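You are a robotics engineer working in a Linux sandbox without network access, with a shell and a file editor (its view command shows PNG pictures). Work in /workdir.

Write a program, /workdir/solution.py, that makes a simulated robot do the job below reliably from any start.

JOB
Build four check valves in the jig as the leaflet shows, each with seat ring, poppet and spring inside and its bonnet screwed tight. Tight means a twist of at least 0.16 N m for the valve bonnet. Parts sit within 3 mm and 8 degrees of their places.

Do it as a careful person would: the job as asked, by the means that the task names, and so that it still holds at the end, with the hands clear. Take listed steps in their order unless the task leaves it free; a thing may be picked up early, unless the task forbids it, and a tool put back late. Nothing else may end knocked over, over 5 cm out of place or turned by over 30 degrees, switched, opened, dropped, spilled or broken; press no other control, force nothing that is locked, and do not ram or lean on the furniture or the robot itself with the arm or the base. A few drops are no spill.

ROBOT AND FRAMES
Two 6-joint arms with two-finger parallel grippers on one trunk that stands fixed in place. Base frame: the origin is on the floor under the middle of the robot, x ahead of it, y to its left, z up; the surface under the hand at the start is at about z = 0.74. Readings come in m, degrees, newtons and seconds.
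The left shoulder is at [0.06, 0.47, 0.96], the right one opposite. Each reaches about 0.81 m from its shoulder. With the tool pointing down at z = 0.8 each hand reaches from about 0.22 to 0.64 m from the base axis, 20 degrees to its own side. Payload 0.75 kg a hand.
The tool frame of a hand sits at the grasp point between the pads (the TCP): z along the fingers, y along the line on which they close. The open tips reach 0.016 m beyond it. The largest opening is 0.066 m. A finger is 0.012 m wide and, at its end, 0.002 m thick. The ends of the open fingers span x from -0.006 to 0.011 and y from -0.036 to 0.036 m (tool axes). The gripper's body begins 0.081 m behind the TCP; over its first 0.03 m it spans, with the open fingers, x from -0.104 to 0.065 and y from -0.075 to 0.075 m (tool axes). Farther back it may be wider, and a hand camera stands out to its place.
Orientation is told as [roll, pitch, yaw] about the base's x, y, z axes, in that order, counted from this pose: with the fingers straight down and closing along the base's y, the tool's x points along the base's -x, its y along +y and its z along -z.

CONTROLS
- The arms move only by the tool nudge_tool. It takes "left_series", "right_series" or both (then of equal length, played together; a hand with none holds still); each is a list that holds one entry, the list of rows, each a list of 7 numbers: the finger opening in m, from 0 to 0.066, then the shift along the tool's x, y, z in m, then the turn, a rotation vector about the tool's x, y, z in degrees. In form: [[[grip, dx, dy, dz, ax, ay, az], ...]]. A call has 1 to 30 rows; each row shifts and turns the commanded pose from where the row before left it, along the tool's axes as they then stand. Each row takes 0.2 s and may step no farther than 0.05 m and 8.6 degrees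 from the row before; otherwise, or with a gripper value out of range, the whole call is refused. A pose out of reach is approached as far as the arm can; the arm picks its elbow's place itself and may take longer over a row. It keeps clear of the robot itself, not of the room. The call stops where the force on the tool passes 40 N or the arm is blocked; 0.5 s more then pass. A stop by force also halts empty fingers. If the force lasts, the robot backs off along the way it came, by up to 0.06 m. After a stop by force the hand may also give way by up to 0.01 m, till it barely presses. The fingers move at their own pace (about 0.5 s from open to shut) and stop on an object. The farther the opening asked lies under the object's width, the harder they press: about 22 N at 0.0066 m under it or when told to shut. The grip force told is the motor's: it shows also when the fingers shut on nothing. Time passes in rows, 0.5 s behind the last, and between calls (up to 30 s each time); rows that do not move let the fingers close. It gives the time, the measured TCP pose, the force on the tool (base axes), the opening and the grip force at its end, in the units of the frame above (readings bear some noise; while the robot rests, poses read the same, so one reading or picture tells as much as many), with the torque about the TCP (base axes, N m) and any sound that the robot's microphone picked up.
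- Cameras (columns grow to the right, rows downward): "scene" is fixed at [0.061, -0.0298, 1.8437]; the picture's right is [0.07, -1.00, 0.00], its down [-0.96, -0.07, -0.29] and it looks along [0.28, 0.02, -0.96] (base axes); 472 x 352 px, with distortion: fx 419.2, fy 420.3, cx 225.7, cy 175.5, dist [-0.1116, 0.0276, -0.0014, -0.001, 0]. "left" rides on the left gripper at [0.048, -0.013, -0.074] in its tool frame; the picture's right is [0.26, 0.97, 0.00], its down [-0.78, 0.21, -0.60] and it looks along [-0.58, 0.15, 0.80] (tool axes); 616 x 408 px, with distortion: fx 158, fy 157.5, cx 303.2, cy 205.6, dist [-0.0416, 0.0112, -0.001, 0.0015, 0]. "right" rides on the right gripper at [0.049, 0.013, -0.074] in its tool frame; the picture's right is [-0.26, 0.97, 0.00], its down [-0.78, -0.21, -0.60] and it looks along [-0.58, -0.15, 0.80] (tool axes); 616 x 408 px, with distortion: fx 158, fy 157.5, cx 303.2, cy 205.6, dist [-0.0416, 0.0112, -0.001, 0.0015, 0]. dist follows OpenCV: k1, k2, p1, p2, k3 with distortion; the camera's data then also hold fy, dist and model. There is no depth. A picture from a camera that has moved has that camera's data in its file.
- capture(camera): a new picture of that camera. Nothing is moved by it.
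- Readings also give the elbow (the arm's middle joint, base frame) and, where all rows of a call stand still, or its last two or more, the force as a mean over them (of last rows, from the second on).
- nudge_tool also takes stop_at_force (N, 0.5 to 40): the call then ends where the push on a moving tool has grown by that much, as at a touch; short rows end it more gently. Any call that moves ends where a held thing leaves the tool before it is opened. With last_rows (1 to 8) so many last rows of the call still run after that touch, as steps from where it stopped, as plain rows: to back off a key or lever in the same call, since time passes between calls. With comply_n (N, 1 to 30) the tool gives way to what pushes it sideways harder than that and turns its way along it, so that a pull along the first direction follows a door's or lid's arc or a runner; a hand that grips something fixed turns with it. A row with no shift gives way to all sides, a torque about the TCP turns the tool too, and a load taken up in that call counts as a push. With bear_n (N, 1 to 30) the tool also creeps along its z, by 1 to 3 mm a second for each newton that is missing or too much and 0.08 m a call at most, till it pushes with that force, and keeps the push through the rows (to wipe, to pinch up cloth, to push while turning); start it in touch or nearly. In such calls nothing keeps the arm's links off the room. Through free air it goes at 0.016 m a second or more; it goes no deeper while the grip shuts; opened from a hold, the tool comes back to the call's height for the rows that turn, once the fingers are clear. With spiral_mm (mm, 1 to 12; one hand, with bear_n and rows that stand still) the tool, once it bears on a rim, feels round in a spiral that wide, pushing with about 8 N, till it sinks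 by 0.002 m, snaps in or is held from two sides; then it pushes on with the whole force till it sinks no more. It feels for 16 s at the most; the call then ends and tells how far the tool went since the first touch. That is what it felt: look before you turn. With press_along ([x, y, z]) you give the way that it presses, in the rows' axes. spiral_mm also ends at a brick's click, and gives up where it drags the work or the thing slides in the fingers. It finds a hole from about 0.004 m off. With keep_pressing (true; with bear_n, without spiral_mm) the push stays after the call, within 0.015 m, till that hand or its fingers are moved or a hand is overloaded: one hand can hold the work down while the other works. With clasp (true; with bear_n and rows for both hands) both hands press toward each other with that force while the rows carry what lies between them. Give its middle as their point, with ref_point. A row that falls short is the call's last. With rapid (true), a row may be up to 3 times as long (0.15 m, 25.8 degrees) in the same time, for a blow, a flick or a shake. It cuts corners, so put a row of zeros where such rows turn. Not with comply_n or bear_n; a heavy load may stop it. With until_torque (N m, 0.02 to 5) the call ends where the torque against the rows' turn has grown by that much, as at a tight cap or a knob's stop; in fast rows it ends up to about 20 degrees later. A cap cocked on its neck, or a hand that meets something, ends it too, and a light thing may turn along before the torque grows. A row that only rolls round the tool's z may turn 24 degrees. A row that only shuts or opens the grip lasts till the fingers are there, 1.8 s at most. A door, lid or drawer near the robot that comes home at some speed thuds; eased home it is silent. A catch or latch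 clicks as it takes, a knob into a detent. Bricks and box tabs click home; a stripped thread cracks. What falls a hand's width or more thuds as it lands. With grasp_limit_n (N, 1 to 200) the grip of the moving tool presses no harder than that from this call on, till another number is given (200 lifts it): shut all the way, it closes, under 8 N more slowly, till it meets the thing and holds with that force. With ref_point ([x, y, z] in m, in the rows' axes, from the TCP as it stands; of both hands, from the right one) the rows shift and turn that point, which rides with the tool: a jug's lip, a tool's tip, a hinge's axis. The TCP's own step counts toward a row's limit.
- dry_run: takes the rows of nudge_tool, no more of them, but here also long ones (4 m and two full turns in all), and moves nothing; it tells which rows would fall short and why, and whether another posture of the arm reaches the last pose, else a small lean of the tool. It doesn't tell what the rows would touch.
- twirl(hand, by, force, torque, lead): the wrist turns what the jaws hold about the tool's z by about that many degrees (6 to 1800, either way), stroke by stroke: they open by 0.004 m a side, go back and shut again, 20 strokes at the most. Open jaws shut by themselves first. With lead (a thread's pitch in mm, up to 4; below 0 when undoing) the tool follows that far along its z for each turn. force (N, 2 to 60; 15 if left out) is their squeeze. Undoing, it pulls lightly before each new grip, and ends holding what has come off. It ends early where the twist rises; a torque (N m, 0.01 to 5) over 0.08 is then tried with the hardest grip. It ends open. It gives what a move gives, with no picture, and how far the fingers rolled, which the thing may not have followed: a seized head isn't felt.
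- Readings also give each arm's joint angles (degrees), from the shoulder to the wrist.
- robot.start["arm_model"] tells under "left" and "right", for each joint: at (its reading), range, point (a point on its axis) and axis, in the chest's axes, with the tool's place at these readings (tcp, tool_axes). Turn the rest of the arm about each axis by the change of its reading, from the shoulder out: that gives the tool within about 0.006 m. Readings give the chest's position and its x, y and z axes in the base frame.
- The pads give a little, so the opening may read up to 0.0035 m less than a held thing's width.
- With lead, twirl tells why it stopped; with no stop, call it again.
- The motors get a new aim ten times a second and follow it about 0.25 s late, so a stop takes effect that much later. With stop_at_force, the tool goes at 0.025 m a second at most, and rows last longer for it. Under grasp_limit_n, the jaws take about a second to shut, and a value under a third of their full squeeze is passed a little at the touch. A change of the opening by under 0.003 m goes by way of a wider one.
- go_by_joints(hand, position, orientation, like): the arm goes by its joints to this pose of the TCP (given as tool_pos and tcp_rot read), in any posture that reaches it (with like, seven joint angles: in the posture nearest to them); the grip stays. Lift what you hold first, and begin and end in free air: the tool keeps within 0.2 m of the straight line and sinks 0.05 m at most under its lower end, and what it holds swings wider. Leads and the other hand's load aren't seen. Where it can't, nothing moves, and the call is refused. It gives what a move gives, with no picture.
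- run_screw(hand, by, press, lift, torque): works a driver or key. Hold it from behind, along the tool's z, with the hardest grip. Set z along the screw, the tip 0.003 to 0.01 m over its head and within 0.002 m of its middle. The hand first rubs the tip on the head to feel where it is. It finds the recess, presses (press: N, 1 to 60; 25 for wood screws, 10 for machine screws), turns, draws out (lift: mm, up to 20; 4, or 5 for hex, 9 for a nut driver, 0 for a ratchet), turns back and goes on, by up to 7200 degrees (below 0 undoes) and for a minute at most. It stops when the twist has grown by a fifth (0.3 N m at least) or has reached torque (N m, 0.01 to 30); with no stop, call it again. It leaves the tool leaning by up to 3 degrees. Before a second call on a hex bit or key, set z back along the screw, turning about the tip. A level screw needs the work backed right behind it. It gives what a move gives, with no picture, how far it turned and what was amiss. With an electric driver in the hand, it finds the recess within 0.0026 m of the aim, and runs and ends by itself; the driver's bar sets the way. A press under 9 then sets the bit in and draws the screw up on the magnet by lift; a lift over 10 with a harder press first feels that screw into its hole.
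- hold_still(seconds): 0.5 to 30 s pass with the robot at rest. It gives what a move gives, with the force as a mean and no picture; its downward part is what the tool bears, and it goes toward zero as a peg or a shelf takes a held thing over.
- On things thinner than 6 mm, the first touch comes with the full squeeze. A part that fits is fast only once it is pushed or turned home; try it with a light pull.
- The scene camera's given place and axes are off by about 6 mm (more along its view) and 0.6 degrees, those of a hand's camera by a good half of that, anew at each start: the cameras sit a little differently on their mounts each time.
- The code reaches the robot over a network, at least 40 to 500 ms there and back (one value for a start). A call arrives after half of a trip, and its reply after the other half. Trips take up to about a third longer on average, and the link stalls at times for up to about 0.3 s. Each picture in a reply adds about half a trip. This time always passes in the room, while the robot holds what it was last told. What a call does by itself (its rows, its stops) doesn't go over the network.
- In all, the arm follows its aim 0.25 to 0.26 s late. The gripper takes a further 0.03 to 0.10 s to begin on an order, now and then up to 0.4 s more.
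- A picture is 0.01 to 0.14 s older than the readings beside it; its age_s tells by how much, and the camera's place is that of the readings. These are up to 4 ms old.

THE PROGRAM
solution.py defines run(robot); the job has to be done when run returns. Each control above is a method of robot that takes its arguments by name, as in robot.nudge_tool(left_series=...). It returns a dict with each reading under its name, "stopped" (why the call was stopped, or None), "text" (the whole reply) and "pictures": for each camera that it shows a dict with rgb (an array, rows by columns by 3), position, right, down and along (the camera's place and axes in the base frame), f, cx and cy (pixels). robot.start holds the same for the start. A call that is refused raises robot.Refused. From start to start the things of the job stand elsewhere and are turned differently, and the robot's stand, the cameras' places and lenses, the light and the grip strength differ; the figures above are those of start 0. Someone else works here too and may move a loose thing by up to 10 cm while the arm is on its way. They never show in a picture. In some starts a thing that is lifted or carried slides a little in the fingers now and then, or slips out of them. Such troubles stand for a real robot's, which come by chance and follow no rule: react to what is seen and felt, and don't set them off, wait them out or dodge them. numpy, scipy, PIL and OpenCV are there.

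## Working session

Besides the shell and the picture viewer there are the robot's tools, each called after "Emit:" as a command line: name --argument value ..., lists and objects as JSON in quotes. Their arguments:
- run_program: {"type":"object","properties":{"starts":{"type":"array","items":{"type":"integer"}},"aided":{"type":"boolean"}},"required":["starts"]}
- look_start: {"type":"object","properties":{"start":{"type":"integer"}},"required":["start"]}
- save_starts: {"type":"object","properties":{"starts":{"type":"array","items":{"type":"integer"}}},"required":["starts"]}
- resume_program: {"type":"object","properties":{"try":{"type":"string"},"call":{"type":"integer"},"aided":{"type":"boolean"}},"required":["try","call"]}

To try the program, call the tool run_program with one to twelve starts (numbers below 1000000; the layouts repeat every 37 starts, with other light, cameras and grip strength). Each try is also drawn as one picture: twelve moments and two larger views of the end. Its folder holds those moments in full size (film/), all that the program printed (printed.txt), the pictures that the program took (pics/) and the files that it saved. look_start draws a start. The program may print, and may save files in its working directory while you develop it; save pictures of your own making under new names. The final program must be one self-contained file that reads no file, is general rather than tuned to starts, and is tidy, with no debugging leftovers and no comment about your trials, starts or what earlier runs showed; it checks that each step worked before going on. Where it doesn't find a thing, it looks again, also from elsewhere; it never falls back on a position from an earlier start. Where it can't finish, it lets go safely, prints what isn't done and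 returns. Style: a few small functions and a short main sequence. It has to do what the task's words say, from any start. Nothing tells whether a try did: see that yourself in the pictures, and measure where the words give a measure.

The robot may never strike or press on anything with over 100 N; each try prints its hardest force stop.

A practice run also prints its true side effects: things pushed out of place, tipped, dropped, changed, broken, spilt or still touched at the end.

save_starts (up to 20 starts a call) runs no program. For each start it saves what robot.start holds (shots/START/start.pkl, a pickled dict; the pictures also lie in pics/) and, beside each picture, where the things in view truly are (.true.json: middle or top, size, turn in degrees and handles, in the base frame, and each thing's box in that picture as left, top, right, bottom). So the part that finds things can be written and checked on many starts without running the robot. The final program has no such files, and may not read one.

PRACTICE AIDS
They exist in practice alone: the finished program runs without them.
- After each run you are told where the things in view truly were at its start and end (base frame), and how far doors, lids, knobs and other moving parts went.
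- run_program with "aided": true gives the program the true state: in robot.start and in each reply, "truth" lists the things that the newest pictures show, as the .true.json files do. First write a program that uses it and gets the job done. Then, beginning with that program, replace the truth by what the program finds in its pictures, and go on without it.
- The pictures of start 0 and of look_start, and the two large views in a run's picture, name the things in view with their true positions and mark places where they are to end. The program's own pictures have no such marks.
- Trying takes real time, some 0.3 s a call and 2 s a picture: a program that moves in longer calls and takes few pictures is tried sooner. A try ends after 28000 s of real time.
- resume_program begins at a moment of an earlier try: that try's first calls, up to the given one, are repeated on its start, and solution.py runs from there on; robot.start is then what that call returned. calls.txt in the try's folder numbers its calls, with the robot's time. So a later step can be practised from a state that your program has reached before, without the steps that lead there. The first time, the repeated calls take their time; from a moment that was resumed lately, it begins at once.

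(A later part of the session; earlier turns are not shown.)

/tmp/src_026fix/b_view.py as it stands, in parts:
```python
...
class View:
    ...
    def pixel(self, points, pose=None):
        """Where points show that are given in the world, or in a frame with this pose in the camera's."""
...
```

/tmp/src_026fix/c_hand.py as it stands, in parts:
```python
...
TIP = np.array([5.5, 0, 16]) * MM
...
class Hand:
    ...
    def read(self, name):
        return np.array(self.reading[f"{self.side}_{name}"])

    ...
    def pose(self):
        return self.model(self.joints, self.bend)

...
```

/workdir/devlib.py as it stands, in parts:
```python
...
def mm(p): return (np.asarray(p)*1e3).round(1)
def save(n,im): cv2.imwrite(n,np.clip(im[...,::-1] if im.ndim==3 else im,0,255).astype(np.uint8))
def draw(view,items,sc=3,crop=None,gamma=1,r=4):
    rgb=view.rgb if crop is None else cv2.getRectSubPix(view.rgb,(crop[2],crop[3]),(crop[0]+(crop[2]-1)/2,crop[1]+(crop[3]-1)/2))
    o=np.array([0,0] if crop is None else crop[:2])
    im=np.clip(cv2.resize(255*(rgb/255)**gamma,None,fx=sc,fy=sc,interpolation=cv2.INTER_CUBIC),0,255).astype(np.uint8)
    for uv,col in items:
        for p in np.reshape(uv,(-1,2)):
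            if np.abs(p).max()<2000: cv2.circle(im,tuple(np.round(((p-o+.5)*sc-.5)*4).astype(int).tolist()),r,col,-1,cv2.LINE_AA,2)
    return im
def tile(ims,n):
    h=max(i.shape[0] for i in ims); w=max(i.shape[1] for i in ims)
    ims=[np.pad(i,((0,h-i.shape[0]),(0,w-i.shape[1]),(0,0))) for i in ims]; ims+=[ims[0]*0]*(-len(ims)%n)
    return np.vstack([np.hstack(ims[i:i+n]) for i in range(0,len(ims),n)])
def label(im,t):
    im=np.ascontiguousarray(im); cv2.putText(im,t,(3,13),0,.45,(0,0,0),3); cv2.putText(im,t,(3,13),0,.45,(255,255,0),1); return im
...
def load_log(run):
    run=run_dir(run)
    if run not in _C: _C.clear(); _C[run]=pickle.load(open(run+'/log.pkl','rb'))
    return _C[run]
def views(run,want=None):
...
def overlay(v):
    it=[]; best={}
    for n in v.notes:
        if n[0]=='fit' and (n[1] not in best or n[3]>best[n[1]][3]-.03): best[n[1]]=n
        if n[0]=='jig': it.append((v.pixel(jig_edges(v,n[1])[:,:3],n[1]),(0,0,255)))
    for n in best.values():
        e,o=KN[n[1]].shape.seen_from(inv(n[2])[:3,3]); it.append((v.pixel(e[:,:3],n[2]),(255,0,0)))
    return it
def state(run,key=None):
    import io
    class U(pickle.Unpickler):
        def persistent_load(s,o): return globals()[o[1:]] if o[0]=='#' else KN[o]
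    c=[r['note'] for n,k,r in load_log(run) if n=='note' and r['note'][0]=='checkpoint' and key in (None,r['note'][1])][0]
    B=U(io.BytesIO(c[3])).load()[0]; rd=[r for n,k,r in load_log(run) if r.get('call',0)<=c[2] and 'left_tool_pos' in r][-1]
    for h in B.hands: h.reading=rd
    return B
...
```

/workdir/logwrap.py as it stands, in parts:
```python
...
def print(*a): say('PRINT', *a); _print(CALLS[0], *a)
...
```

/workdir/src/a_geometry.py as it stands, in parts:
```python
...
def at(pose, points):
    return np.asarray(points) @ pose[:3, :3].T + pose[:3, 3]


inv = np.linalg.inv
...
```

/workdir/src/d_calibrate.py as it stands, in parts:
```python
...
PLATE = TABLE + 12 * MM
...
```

View /workdir/v/a.png

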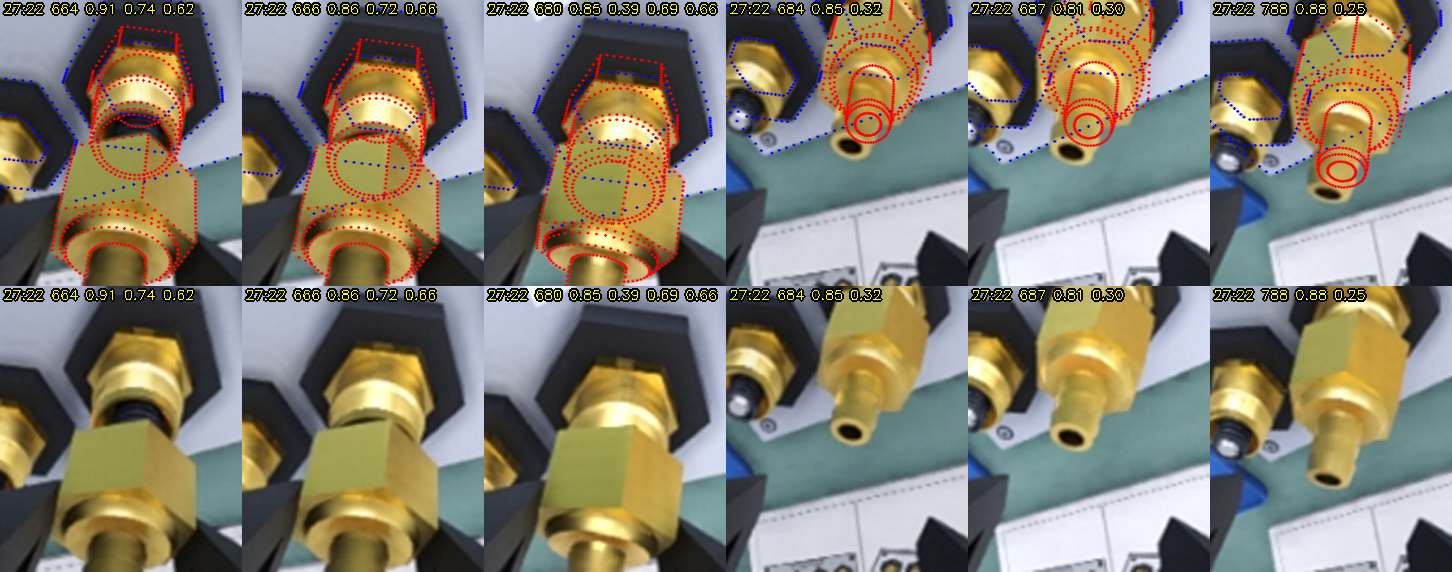

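```bash
cd /workdir && cat > t56.py <<'P'
from devlib import *
# path of the tip (true frame, relative to the start) during calls a..b
def path(run,a,b,key):
    B=state(run,key); L=load_log(run); p0=None
    for n,k,r in L:
        if a<=r.get('call',-1)<=b and 'left_tool_pos' in r:
            side=[s for s in('left','right') if s+'_series' in k] or [k.get('camera',k.get('hand'))]
            h=[h for h in B.hands if h.side==side[0]][0]; h.reading=r; p=at(h.pose,TIP); p0=p if p0 is None else p0
            rows=np.array(k[side[0]+'_series'][0]) if n=='nudge_tool' else np.zeros((0,7))
            print(r['call'],n[:5],len(rows),'cmd',mm(h.pose[:3,:3]@rows[:,1:4].sum(0)),'at',mm(p-p0),'z',mm(p[2]-PLATE),'F',h.read('force'),'w',mm(h.read('gripper_width')),r['stopped'] or '')
if __name__=='__main__':
    for x in sys.argv[1:]:
        run,a,b=x.split(','); print('==',x); path(run,int(a),int(b),'clear_behind_jig')
P
python t56.py 27:17,1054,1061 27:19,1042,1052 27:22,670,679 27:23,737,748 27:13,1013,1021 27:19,836,843
```

```text
== 27:17,1054,1061
1054 nudge 4 cmd [ 0.9 -0.2 -1.3] at [0. 0. 0.] z 55.4 F [-20.7  20.2  -0.9] w 33.5 
1055 nudge 4 cmd [-4.1 -1.3 -6.2] at [-0.7  0.5 -3.9] z 51.6 F [-11.   11.6   1.3] w 33.5 
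1056 nudge 4 cmd [-0.4  0.5 -4.5] at [-0.1  0.3 -3.9] z 51.5 F [-5.3  6.3  7.2] w 33.5 
1057 nudge 4 cmd [ 0.1  0.3 -1.1] at [ 0.5 -0.1 -4.2] z 51.2 F [-4.5  6.5  6.7] w 33.5 
1058 nudge 12 cmd [ 0. -0. -0.] at [ 0.7 -0.2 -7.7] z 47.7 F [-10.7  13.8   4.2] w 33.5 
1059 nudge 4 cmd [-0.4 -1.  -1.6] at [ 0.6 -0.4 -7.7] z 47.7 F [-18.2  20.9   3.4] w 33.5 
1060 nudge 4 cmd [-0.2  0.7 -1.2] at [ 0.9 -0.5 -7.7] z 47.7 F [ 1.7 -0.6  7.9] w 33.5 
1061 nudge 4 cmd [-0.3 -0.  -0.1] at [ 1.1 -0.6 -7.8] z 47.6 F [ 11.6 -11.7   9.8] w 33.5 
== 27:19,1042,1052
1042 nudge 4 cmd [1.1 0.6 4.9] at [0. 0. 0.] z 59.8 F [8.3 4.3 0.7] w 33.5 
1043 nudge 4 cmd [ -2.8  -2.4 -16. ] at [-0.5 -0.  -5. ] z 54.8 F [-12.4 -10.3   1.1] w 33.5 
1044 nudge 4 cmd [ 0.7 -0.6 -4.7] at [-0.4  0.3 -6. ] z 53.8 F [2.9 2.8 6.7] w 33.5 
1045 nudge 4 cmd [ 1.3 -1.8 -1.1] at [-0.1  0.6 -6.4] z 53.4 F [6.6 5.2 7.6] w 33.5 
1046 nudge 4 cmd [-0.8  0.7 -1.5] at [ 0.4  1.3 -7.3] z 52.5 F [12.8  9.9 10.1] w 33.5 
1047 nudge 4 cmd [-0.6  0.8  0. ] at [ 0.4  1.5 -7.3] z 52.5 F [12.1  7.7  9.8] w 33.5 
1048 nudge 4 cmd [ 0.5 -0.6 -0.9] at [ 0.4  1.6 -7.4] z 52.4 F [0.  0.5 7.4] w 33.5 
1049 nudge 12 cmd [ 0.  0. -0.] at [ 1.4  2.  -8.4] z 51.4 F [16.6 12.8  9.2] w 33.5 
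1050 nudge 4 cmd [-1.   0.7 -0.2] at [ 1.1  2.  -8.4] z 51.4 F [ 8.5  5.3 11.2] w 33.5 
1051 nudge 4 cmd [ 0.1 -0.3 -0. ] at [ 1.   2.  -8.3] z 51.5 F [8.4 5.2 8.4] w 33.5 
1052 nudge 4 cmd [ 0.2 -0.1 -0. ] at [ 1.   2.1 -8.3] z 51.5 F [-1.1 -2.1  7. ] w 33.5 
== 27:22,670,679
670 nudge 4 cmd [2.9 2.1 1. ] at [0. 0. 0.] z 54.1 F [ 11.6 -13.3  -5.1] w 33.8 
671 nudge 4 cmd [ -5.4   4.9 -32.9] at [ 0.4  0.  -2.9] z 51.2 F [ 4.4 -4.4  2.7] w 33.8 
672 nudge 4 cmd [ 0.7 -2.7  1.1] at [ 0.8  0.2 -4.1] z 50.0 F [-21.2  22.9   3.7] w 33.8 
673 nudge 4 cmd [-2.4  1.2 -5.2] at [ 1.8  0.  -6.1] z 48.0 F [ 7.3 -5.1  6.7] w 33.8 
674 nudge 4 cmd [ 0.3  0.8 -2.1] at [ 1.8  0.1 -6.3] z 47.8 F [ 9.5 -7.6  7.3] w 33.8 
675 nudge 4 cmd [-0.1 -0.6 -1.1] at [ 1.8  0.  -6.6] z 47.5 F [ 9.4 -7.5  7.1] w 33.8 
676 nudge 12 cmd [ 0.  0. -0.] at [ 2.3 -0.2 -8. ] z 46.1 F [ 4.9 -3.5  7.1] w 33.8 
677 nudge 4 cmd [ 1.2 -2.   3.3] at [ 2.  -0.4 -7.8] z 46.3 F [-17.2  20.5   2.3] w 33.8 
678 nudge 4 cmd [-1.1  2.4 -3.9] at [ 2.6 -0.6 -8.2] z 45.9 F [ 14.3 -14.1  10.2] w 33.8 
679 nudge 4 cmd [-0.4 -0.7  0.7] at [ 2.6 -0.6 -8.1] z 46.0 F [ 3.3 -0.8  7.3] w 33.8 
== 27:23,737,748
737 nudge 4 cmd [  0.1  -3.8 -18.3] at [0. 0. 0.] z 54.6 F [-21.3 -18.6  -0.3] w 33.9 
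738 nudge 4 cmd [-2.1  1.1 -5.6] at [ 0.4  0.3 -3.6] z 51.0 F [-9.9 -9.8  1.6] w 33.9 
739 nudge 4 cmd [-0.1 -1.6 -5.5] at [ 0.8  0.8 -4.7] z 49.9 F [2.2 2.1 6.9] w 33.9 
740 nudge 4 cmd [-0.8  0.6 -1.2] at [ 0.6  0.6 -6. ] z 48.6 F [1.5 0.7 6.3] w 33.9 
741 nudge 4 cmd [ 0.8 -0.5 -0.7] at [ 0.6  0.8 -6.1] z 48.5 F [1.7 0.9 7.3] w 33.9 
742 nudge 4 cmd [ 0.3 -0.5 -1.6] at [ 0.7  1.  -6.1] z 48.5 F [0.2 1.7 8.2] w 33.9 
743 nudge 12 cmd [ 0.  0. -0.] at [ 2.   2.1 -7.3] z 47.3 F [16.  13.3  9.4] w 33.9 
744 nudge 4 cmd [ 0.4 -0.5 -0.1] at [ 1.9  2.  -7.4] z 47.3 F [17.9 16.6  7.8] w 33.9 
745 nudge 4 cmd [-0.1 -0.5 -1.2] at [ 1.8  1.9 -7.4] z 47.3 F [-0.3  0.1  6.7] w 33.9 
746 nudge 12 cmd [-0. -0.  0.] at [ 2.   2.1 -7.6] z 47.0 F [17.9 15.6  8.1] w 33.9 
747 nudge 4 cmd [-0.7  1.3  0.1] at [ 2.   2.  -7.5] z 47.2 F [1.7 0.6 5.9] w 33.9 
748 nudge 12 cmd [-0.  0.  0.] at [ 2.1  2.6 -7.9] z 46.8 F [19.4 15.2  8.1] w 33.9 
== 27:13,1013,1021
1013 nudge 4 cmd [ 1.4 -0.5  4.9] at [0. 0. 0.] z 54.8 F [-2.3  1.5 -1.2] w 33.9 
1014 nudge 4 cmd [ -4.8   2.2 -14.1] at [ 0.2  0.4 -2. ] z 52.7 F [-2.8  4.1  2.5] w 33.9 
1015 nudge 4 cmd [ 0.4  0.3 -2. ] at [-0.   0.8 -3.9] z 50.8 F [-3.9  4.3  3.2] w 33.9 
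1016 nudge 4 cmd [-0.6 -0.4 -1.9] at [-0.3  0.7 -6.1] z 48.6 F [ 3.4 -3.6  2.9] w 33.9 
1017 nudge 4 cmd [ 1.6 -0.1 -1. ] at [-0.2  0.5 -9. ] z 45.7 F [-1.2  0.2  2.9] w 33.9 
1018 nudge 4 cmd [-0.3 -1.1 -2.2] at [  0.1   0.6 -10. ] z 44.7 F [-14.8  13.6   3.8] w 33.9 
1019 nudge 4 cmd [-0.8 -0.4 -0.1] at [  0.3   0.4 -10. ] z 44.7 F [-8.4  8.   3.3] w 33.9 
1020 nudge 4 cmd [-0.7  0.7 -1.1] at [  0.9  -0.4 -10. ] z 44.7 F [ 6.1 -6.  10.2] w 33.9 
1021 nudge 4 cmd [ 0.1  1.  -0.6] at [  0.8  -0.4 -10.1] z 44.7 F [ 1.  -2.7 10.7] w 33.9 
== 27:19,836,843
836 nudge 4 cmd [ 0.7  0.2 11.1] at [0. 0. 0.] z 57.6 F [ 9.8 -9.5 -4.3] w 33.5 
837 nudge 4 cmd [ -4.9   2.8 -27.1] at [ 0.8 -0.1 -1.8] z 55.8 F [-2.   2.1  2.4] w 33.5 
838 nudge 4 cmd [-0.6 -0.4 -1.9] at [-0.5 -0.1 -6.4] z 51.2 F [ 1.3 -0.8  3.3] w 33.5 
839 nudge 4 cmd [ 3.2 -0.  -1.3] at [-0.3  0.4 -8.6] z 49.1 F [-9.7  9.9  3.1] w 33.5 
840 nudge 4 cmd [ 0.6  0.5 -2. ] at [ -0.4   0.  -10.1] z 47.6 F [-19.7  18.9   1.7] w 33.5 
841 nudge 4 cmd [-1.5  1.1 -2.9] at [  0.2  -0.4 -10. ] z 47.6 F [ 0.9 -2.7  6.1] w 33.5 
842 nudge 4 cmd [-0.3 -0.3  0.2] at [  0.2  -0.4 -10.1] z 47.5 F [-2.8  2.6  5.2] w 33.5 
843 nudge 4 cmd [0. 0. 0.] at [  0.2  -0.5 -10.1] z 47.5 F [-2.5  1.5  4.8] w 33.5 
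```

```bash
cd /workdir && awk '$1>=318 && $1<=470' runs/027_start14/log.txt | cut -c1-190 | grep -v "^[0-9]* survey" | head -80
```

```text
320    placed seat ring 2 [ 0.   0.1 13.7] yaw -0.0 tilt 0.0 0.70
320    CONFIRM seat ring 2 [ 0.   0.1 13.7] yaw -0.0 tilt 0.0 0.70 T[3.7 4.4] z[14. 22.] tilt 0 yaw 174.0
320 STEP fit seat ring 3 t=568
320  pick seat ring left (30, np.int64(-40)) [ 296.1 -147.   742. ] yaw 0.0 tilt 0.0
327    loose [ 295.9 -146.4  742.8] yaw 0.0 tilt 0.0 0.69 T[6.1 3.4] z[-8.  0.] tilt 0 yaw 9.0
329    loose [ 295.5 -146.2  743.2] yaw 0.0 tilt 0.0 0.64 T[6.5 3.2] z[-8.  0.] tilt 0 yaw 9.0
337      settle False 8 [ 0.3 -1.8  4.2]
338    loose [ 295.6 -147.4  743.5] yaw 0.0 tilt 0.0 0.57 T[7.4 3.4] z[-8.  0.] tilt 0 yaw 9.0
346      settle False 8 [ 0.6 -1.6  4.2]
347    loose [ 296.1 -148.5  743.4] yaw 0.0 tilt 0.0 0.61 T[6.9 3.5] z[-8.  0.] tilt 0 yaw 9.0
355      settle False 8 [ 0.7 -1.6  4.2]
356    loose [ 296.9 -149.8  743.1] yaw 0.0 tilt 0.0 0.58 T[6.1 3.8] z[-8.  0.] tilt 0 yaw 9.0
364      settle False 8 [ 0.5 -1.3  4.4]
365    loose [ 296.3 -149.8  743.7] yaw 0.0 tilt 0.0 0.56 T[7.7 2.8] z[-8.  0.] tilt 0 yaw 9.0
365 PRINT trying again: the fingers do not get down round the seat ring
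369  pick seat ring left (25, np.int64(-65)) [ 293.9 -144.7  742. ] yaw 0.0 tilt 0.0
372    loose [ 294.2 -144.5  742.9] yaw -0.0 tilt 0.0 0.74 T[7.8 4.5] z[-8.  0.] tilt 0 yaw 8.0
374    loose [ 294.3 -144.4  742.7] yaw -0.0 tilt 0.0 0.62 T[7.7 4.4] z[-8.  0.] tilt 0 yaw 8.0
380      settle True 6 [ 0.1  0.9 -0.1]
381    loose [ 296.8 -144.   743.2] yaw 0.0 tilt 0.0 0.63 T[8.2 4. ] z[-8.  0.] tilt 0 yaw 8.0
384    loose [ 298.2 -144.7  742.8] yaw 0.0 tilt 0.0 0.63 T[7.8 4.7] z[-8.  0.] tilt 0 yaw 8.0
388    loose [ 300.9 -145.7  742.5] yaw -0.0 tilt 0.0 0.62 T[8.1 4.7] z[-8.  0.] tilt 0 yaw 8.0
393    loose [ 302.1 -146.1  743.7] yaw -0.0 tilt 0.0 0.60 T[8.9 3.1] z[-8.  0.] tilt 0 yaw 8.0
393 PRINT trying again: the fingers do not get down round the seat ring
397  pick seat ring left (35, np.int64(-105)) [ 303.7 -145.1  742. ] yaw 0.0 tilt 0.0
400    loose [ 301.5 -145.6  742.2] yaw 0.0 tilt 0.0 0.71 T[9.5 4.6] z[-8.  0.] tilt 0 yaw 8.0
402    loose [ 301.6 -145.3  743. ] yaw 0.0 tilt 0.0 0.66 T[9.4 4.3] z[-8.  0.] tilt 0 yaw 8.0
404    loose [ 301.6 -145.4  743.6] yaw 0.0 tilt 0.0 0.64 T[9.4 4.4] z[-8.  0.] tilt 0 yaw 8.0
406    load [ 3.1  1.3 -3. ] change [ 2.1  2.8 -0.1] [-0.  -0.2  0. ] 0.62 w 22.0 T[6.3 1.6] z[-8.  0.] tilt 0 yaw 4.0
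406    gripped 22.0 33.4 [ 296.1 -145.4  733.3]
406  insert 3 -55
410 PRINT trying again: the seat ring has slipped out
```

```bash
cd /workdir && awk '$1>=290 && $1<=330' runs/027_start16/log.txt | cut -c1-190 | grep -v "^[0-9]* survey" | head -30; echo; awk '$1>=375 && $1<=420' runs/027_start20/log.txt | cut -c1-190 | head -30; echo;  awk '$1>=335 && $1<=425' runs/027_start17/log.txt | cut -c1-190 | head -24
```

```text
292    lowered to [ 0.2 -0.3 37. ] [-3.  -3.3  7.3]
293    load [-0.  -0.5 -0.4] change [ 0.   0.1 -0.1] [-0.2 -0.2 -0. ] 0.61 w 19.0 T[-6.6 -0.1] z[37. 46.] tilt 1 yaw 20.0
293    target [-0.2  0.1] 0.64 jig 0.90 off [1.1 0.7 0.5] AT [ 0.3 -0.2 37. ]
297    placed seat ring 1 [ 0.2  0.1 14.2] yaw 0.0 tilt 0.0 0.75
297    CONFIRM seat ring 1 [ 0.2  0.1 14.2] yaw 0.0 tilt 0.0 0.75 T[-6.5  0.4] z[14. 22.] tilt 0 yaw 20.0
297 STEP fit seat ring 0 t=530
297  pick seat ring right (10, np.int64(0)) [ 447.  -393.6  742. ] yaw 0.0 tilt 0.0
300    loose [ 446.2 -392.3  742.8] yaw 0.0 tilt 0.0 0.76 T[-5.2  1.3] z[-8.  0.] tilt 0 yaw 178.0
302    loose [ 446.2 -391.9  742.5] yaw 0.0 tilt 0.0 0.68 T[-5.2  0.9] z[-8.  0.] tilt 0 yaw 178.0
304    loose [ 447.1 -392.1  741.5] yaw 0.0 tilt 0.0 0.66 T[-6.1  1.1] z[-8.  0.] tilt 0 yaw 178.0
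306    load [-0.9  1.1  0.6] change [-0.2  1.1 -0.1] [ 0.  -0.6  0. ] 0.65 w 22.3 T[-5.9  1.6] z[-8.  0.] tilt 0 yaw 174.0
306    gripped 22.3 32.5 [ 441.6 -392.1  731.2]
306  insert 0 30
307    ! nudge_tool stopped in row 16 (right hand): the force on the tool passed its limit at 40 N (the readings are from after the stop); the commanded pose is now the measured one []
307 PRINT trying again: stopped in row 16 (right hand): the force on the tool passed its limit at 40 N (the readings are from after the stop); the commanded pose is now the measured one
309  set_down [ 447.1 -392.1  741.5] (np.float64(0.0),)
312 PRINT trying again: the seat ring has slipped out

380    loose [359.9  32.5 740.1] yaw -0.0 tilt 0.0 0.72 T[0.1 2.5] z[-12.  -4.] tilt 0 yaw 145.0
382    loose [359.7  32.3 739.4] yaw 0.0 tilt 0.0 0.70 T[0.3 2.7] z[-12.  -4.] tilt 0 yaw 145.0
386    loose [360.2  31.9 738.5] yaw -0.0 tilt 0.0 0.65 T[-0.2  3.1] z[-12.  -4.] tilt 0 yaw 145.0
391    loose [360.9  31.1 738.8] yaw -0.0 tilt 0.0 0.65 T[-0.9  3.9] z[-12.  -4.] tilt 0 yaw 145.0
393    load [ 2.1 -0.1  2.3] change [-0.9  0.8 -0.1] [-0.2  0.4 -0. ] 0.72 w 18.9 T[-1.3  1.7] z[-12.  -3.] tilt 4 yaw 147.0
393    gripped 18.9 26.7 [355.4  31.1 728.5]
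393  insert 3 -45
397    load [ 2.1 -0.1  2.1] change [-0.1  0.   0.2] [0.  0.7 0. ] 0.67 w 18.9 T[-3.6  1.8] z[59. 68.] tilt 3 yaw 152.0
397    target [0.4 0.6] 0.60 jig 0.83 off [ 1.1 -0.5  1.9] AT [-1.1 -0.9 59.4]
398    ! nudge_tool stopped in row 3 (left hand): the held thing left the tool; the commanded pose is now the measured one []
398 PRINT trying again: stopped in row 3 (left hand): the held thing left the tool; the commanded pose is now the measured one

338    placed seat ring 2 [-0.2  0.  14.2] yaw -0.0 tilt 0.0 0.91
338    CONFIRM seat ring 2 [-0.2  0.  14.2] yaw -0.0 tilt 0.0 0.91 T[1.9 1.8] z[14. 22.] tilt 0 yaw 74.0
338 STEP fit seat ring 3 t=574
338  pick seat ring left (30, np.int64(-85)) [ 324.  -154.5  742. ] yaw 0.0 tilt 0.0
341    loose [ 322.2 -155.8  737.9] yaw -0.0 tilt 0.0 0.77 T[2.8 4.8] z[-12.  -4.] tilt 0 yaw 41.0
343    loose [ 322.5 -155.8  738.1] yaw 0.0 tilt 0.0 0.72 T[2.5 4.8] z[-12.  -4.] tilt 0 yaw 41.0
351      settle False 8 [ 1.1 -3.3  8.9]
352    loose [ 322.6 -155.9  738.2] yaw -0.0 tilt 0.0 0.73 T[2.4 4.9] z[-12.  -4.] tilt 0 yaw 41.0
360      settle False 8 [ 1.1 -2.6  8.6]
361    loose [ 322.4 -156.6  737.8] yaw -0.0 tilt 0.0 0.75 T[2.6 5.6] z[-12.  -4.] tilt 0 yaw 41.0
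369      settle False 8 [ 1.9 -2.7  9. ]
370    loose [ 322.6 -156.4  737.8] yaw -0.0 tilt 0.0 0.71 T[2.4 5.4] z[-12.  -4.] tilt 0 yaw 41.0
378      settle False 8 [ 1.5 -2.9  9. ]
379    loose [ 322.6 -157.3  736.8] yaw -0.0 tilt 0.0 0.72 T[2.4 6.3] z[-12.  -4.] tilt 0 yaw 41.0
379 PRINT trying again: the fingers do not get down round the seat ring
383  pick seat ring left (30, np.int64(-60)) [ 322.2 -153.9  742. ] yaw 0.0 tilt 0.0
386    loose [ 323.3 -155.5  737.6] yaw 0.0 tilt 0.0 0.82 T[1.7 4.5] z[-12.  -4.] tilt 0 yaw 41.0
388    loose [ 324.2 -156.   737.1] yaw 0.0 tilt 0.0 0.72 T[0.8 5. ] z[-12.  -4.] tilt 0 yaw 41.0
396      settle False 8 [ 1.9 -3.9  9.7]
397    loose [ 324.2 -156.3  736.9] yaw 0.0 tilt 0.0 0.72 T[0.8 5.3] z[-12.  -4.] tilt 0 yaw 41.0
405      settle False 8 [ 1.4 -2.9  9.9]
406    loose [ 323.8 -156.1  737.1] yaw 0.0 tilt 0.0 0.74 T[1.2 5.1] z[-12.  -4.] tilt 0 yaw 41.0
414      settle False 8 [ 0.9 -2.   9.6]
415    loose [ 323.8 -156.2  737. ] yaw 0.0 tilt 0.0 0.76 T[1.2 5.2] z[-12.  -4.] tilt 0 yaw 41.0
```

```bash
cd /workdir && python - <<'P'
from devlib import *
def big(items,n=4,w=170,h=150,sc=2.0,ov=True):
    ims=[]
    for run,calls in items:
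        for v in views(run,set(calls)):
            u=v.pixel(TIP,inv(v.mount)); ims.append(label(draw(v,overlay(v) if ov else [],sc,(int(u[0])-w//2,int(u[1])-h+35,w,h),r=3),'%s %d'%(run,v.call)))
    save('v/a.png',tile(ims,n))
big([('27:14',[327,338,381,393,404,406]),('27:16',[302,304,306]),('27:17',[343,352,397])],4,ov=False)
P
cat >> devlib.py <<'P'
def big(items,n=4,w=170,h=150,sc=2.0,ov=True):
    ims=[]
    for run,calls in items:
        for v in views(run,set(calls)):
            u=v.pixel(TIP,inv(v.mount)); ims.append(label(draw(v,overlay(v) if ov else [],sc,(int(u[0])-w//2,int(u[1])-h+35,w,h),r=3),'%s %d'%(run,v.call)))
    save('v/a.png',tile(ims,n))
P
```

```text
(no output)
```

View /workdir/v/a.png

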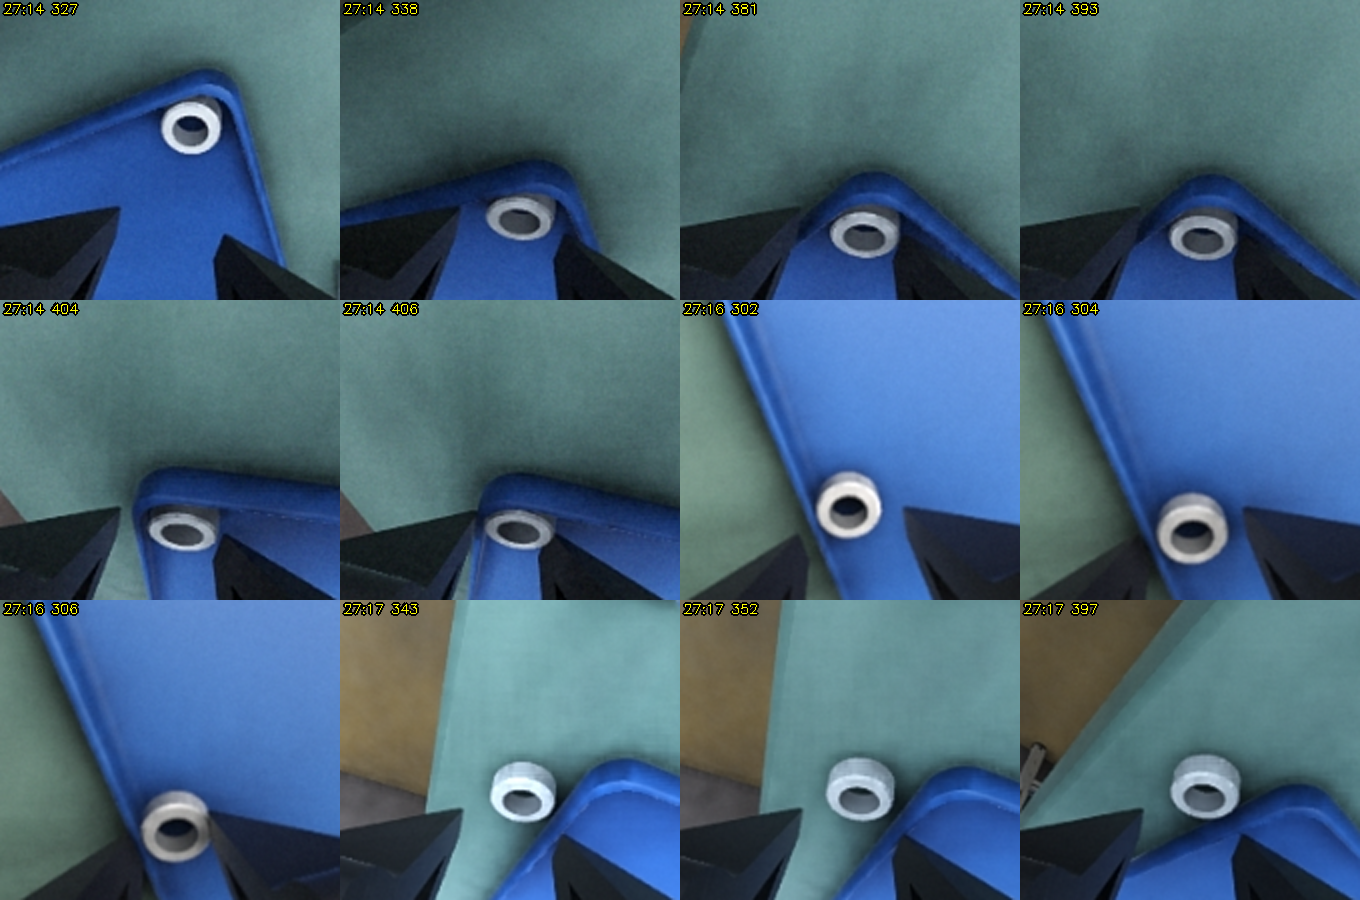

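```bash
cd /workdir && grep "survey" runs/027_start15/log.txt | head -2| cut -c1-600; awk '$1>=150 && $1<=300' runs/027_start15/log.txt | cut -c1-170 | grep -v "^[0-9]* survey" | grep "pick\|loose\|PRINT\|STEP" | head -30; cat shots/1/pics/*scene*.true.json | python -c "
import json,sys
for t in json.load(sys.stdin): print(t) if 'tray' in t['name'] else 0" | cut -c1-400; python - <<'P'
from devlib import *
seen=set()
for s in (13,22,23):
  for n,k,r in load_log('27:%d'%s):
    for t in r.get('truth') or []:
        if t['name'] not in seen: seen.add(t['name']); print({k:v for k,v in t.items() if k in('name','size','centre','foot_top_z')})
P
```

```text
58 survey [('sea', 542, -216), ('sea', 462, -25), ('sea', 402, -136), ('sea', 372, -415), ('pop', 445, -400), ('bon', 578, 268), ('pop', 733, -339), ('pop', 446, -157), ('pop', 748, -378), ('spr', 487, -122), ('bod', 418, 198), ('bod', 384, 71), ('bon', 482, 35), ('bon', 468, 112), ('spr', 435, -63), ('bod', 495, 296), ('bod', 764, 298), ('spr', 634, -284), ('spr', 572, -408), ('bon', 423, 368)] [4, 4, 4, 4, 4]
211 survey [('sea', 462, -25), ('sea', 373, -414), ('sea', 542, -216), ('sea', 402, -136), ('pop', 445, -400), ('bon', 578, 268), ('pop', 747, -378), ('pop', 732, -339), ('spr', 487, -122), ('bon', 482, 36), ('spr', 432, -65), ('bon', 468, 114), ('bod', 765, 299), ('pop', 445, -158), ('spr', 570, -408), ('spr', 637, -286), ('bon', 421, 368)] [1, 4, 4, 4, 4]
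150    loose [418.  199.1 742.8] yaw 1.4 tilt 0.0 0.68 T[-2.   2.9] z[-8. 32.] tilt 0 yaw 121.0
152    loose [417.8 199.2 743. ] yaw 0.6 tilt 0.0 0.70 T[-1.8  2.8] z[-8. 32.] tilt 0 yaw 121.0
155    loose [417.8 198.9 742.8] yaw 0.5 tilt 0.0 0.68 T[-1.8  3.1] z[-8. 32.] tilt 0 yaw 121.0
180 STEP fit body 0 t=316
180  pick body left (45, np.int64(-20)) [764.5 297.5 742. ] yaw 30.0 tilt 0.0
183    loose [769.7 297.2 737.9] yaw 39.4 tilt 0.0 0.57 T[-3.7  2.8] z[-12.  28.] tilt 0 yaw -21.0
183 PRINT trying again: there is no longer room to grip the body from this side
211  pick body left (45, np.int64(-20)) [764.6 298.8 742. ] yaw 50.0 tilt 0.0
217    loose [769.7 297.3 738. ] yaw 39.3 tilt 0.0 0.56 T[-3.7  2.7] z[-12.  28.] tilt 0 yaw -21.0
217 PRINT trying again: there is no longer room to grip the body from this side
244  pick body left (45, np.int64(-20)) [764.8 298.3 742. ] yaw 0.0 tilt 0.0
250 PRINT trying again: the body is no longer where it was
260  pick body left (45, np.int64(-20)) [764.7 295.6 742. ] yaw 40.0 tilt 0.0
263 PRINT trying again: the body is no longer where it was
{'name': 'valve body', 'centre': [0.379, 0.19, 0.764], 'size': [0.032, 0.037, 0.04], 'foot_top_z': [0.744, 0.784]}
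{'name': 'seat ring', 'centre': [0.57, -0.235, 0.744], 'size': [0.021, 0.021, 0.008], 'foot_top_z': [0.74, 0.748]}
{'name': 'poppet', 'centre': [0.408, -0.033, 0.753], 'size': [0.02, 0.02, 0.026], 'foot_top_z': [0.74, 0.766]}
{'name': 'valve spring', 'centre': [0.306, -0.118, 0.75], 'size': [0.016, 0.016, 0.021], 'foot_top_z': [0.74, 0.761]}Traceback (most recent call last):
  File "<string>", line 3, in <module>
    for t in json.load(sys.stdin): print(t) if 'tray' in t['name'] else 0
                                                         ~^^^^^^^^
TypeError: string indices must be integers, not 'str'
```

```bash
cd /workdir && awk '$1>=850' runs/027_start18/log.txt | cut -c1-170 | head -16; echo; awk '$1>=60 && $1<=128' runs/027_start21/log.txt | cut -c1-170 | grep -v "survey" | tail -22
```

```text
851    placed spring 0 [ 0.1  0.4 26.8] yaw -0.0 tilt 0.0 0.73
851    CONFIRM spring 0 [ 0.1  0.4 26.8] yaw -0.0 tilt 0.0 0.73 T[-2.7 -4.4] z[28. 49.] tilt 0 yaw 132.0
851 STEP fit bonnet 3 t=1659
851  pick bonnet left (20, np.int64(-30)) [429.3 173.9 742. ] yaw 0.0 tilt 0.0
856    loose [426.8 175.1 742.9] yaw 51.9 tilt 0.0 0.75 
858    loose [426.7 175.3 743.1] yaw 51.6 tilt 0.0 0.76 
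860    loose [426.4 175.1 743.1] yaw 52.1 tilt 0.0 0.76 
862    load [-1.8 -0.  -1.1] change [ 0.  -0.9  0.1] [-0.5 -0.3 -0. ] 0.70 w 33.8 
862    gripped 33.8 29.2 [420.9 175.1 740.1]
862  insert 3 -45
866    load [-1.8  0.2 -0.5] change [ 0.  -0.2 -0.5] [ 0.5  1.  37.3] 0.27 w 14.1 
866 PRINT trying again: the bonnet is not seen in the fingers
867  set_down [426.4 175.1 743.1] (np.float64(-38.118980905062244),)
871    load [-0.4  0.1  3. ] change [ 0.1  0.3 -3.8] [ 0.5 -0.3 24. ] 0.27 w 14.1 
873    load [-0.2  0.4  2.3] change [3.2 1.9 1. ] [  8.5 -12.    1.1] 0.24 w 14.1 
873    lower from [-0.1  0.7 19.2]

114 STEP clear_behind_jig t=226
114  pick body left (20, np.int64(-25)) [603.  142.4 742. ] yaw 0.0 tilt 0.0
119    loose [601.3 141.4 739.9] yaw 55.3 tilt 0.0 0.70 T[-0.3  2.6] z[-12.  28.] tilt 0 yaw 176.0
121    loose [601.4 141.5 739.4] yaw 56.1 tilt 0.0 0.71 T[-0.4  2.5] z[-12.  28.] tilt 0 yaw 176.0
123    loose [601.7 141.9 739.2] yaw 115.8 tilt 0.0 0.71 T[-0.7  2.1] z[-12.  28.] tilt 0 yaw 176.0
125    load [-1.1  0.1 -1.3] change [-0.5 -0.4 -0.1] [-0.   0.4 -0.5] 0.69 w 28.9 T[-1.2  2.6] z[-12.  28.] tilt 0 yaw 175.0
125    gripped 28.9 24.3 [596.2 141.9 744.2]
125  set_down [392.2  32.  740. ] (np.int64(-70),)
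126    ! nudge_tool stopped in row 16 (left hand): the held thing left the tool; the commanded pose is now the measured one []
126 PRINT trying again: stopped in row 16 (left hand): the held thing left the tool; the commanded pose is now the measured one
```

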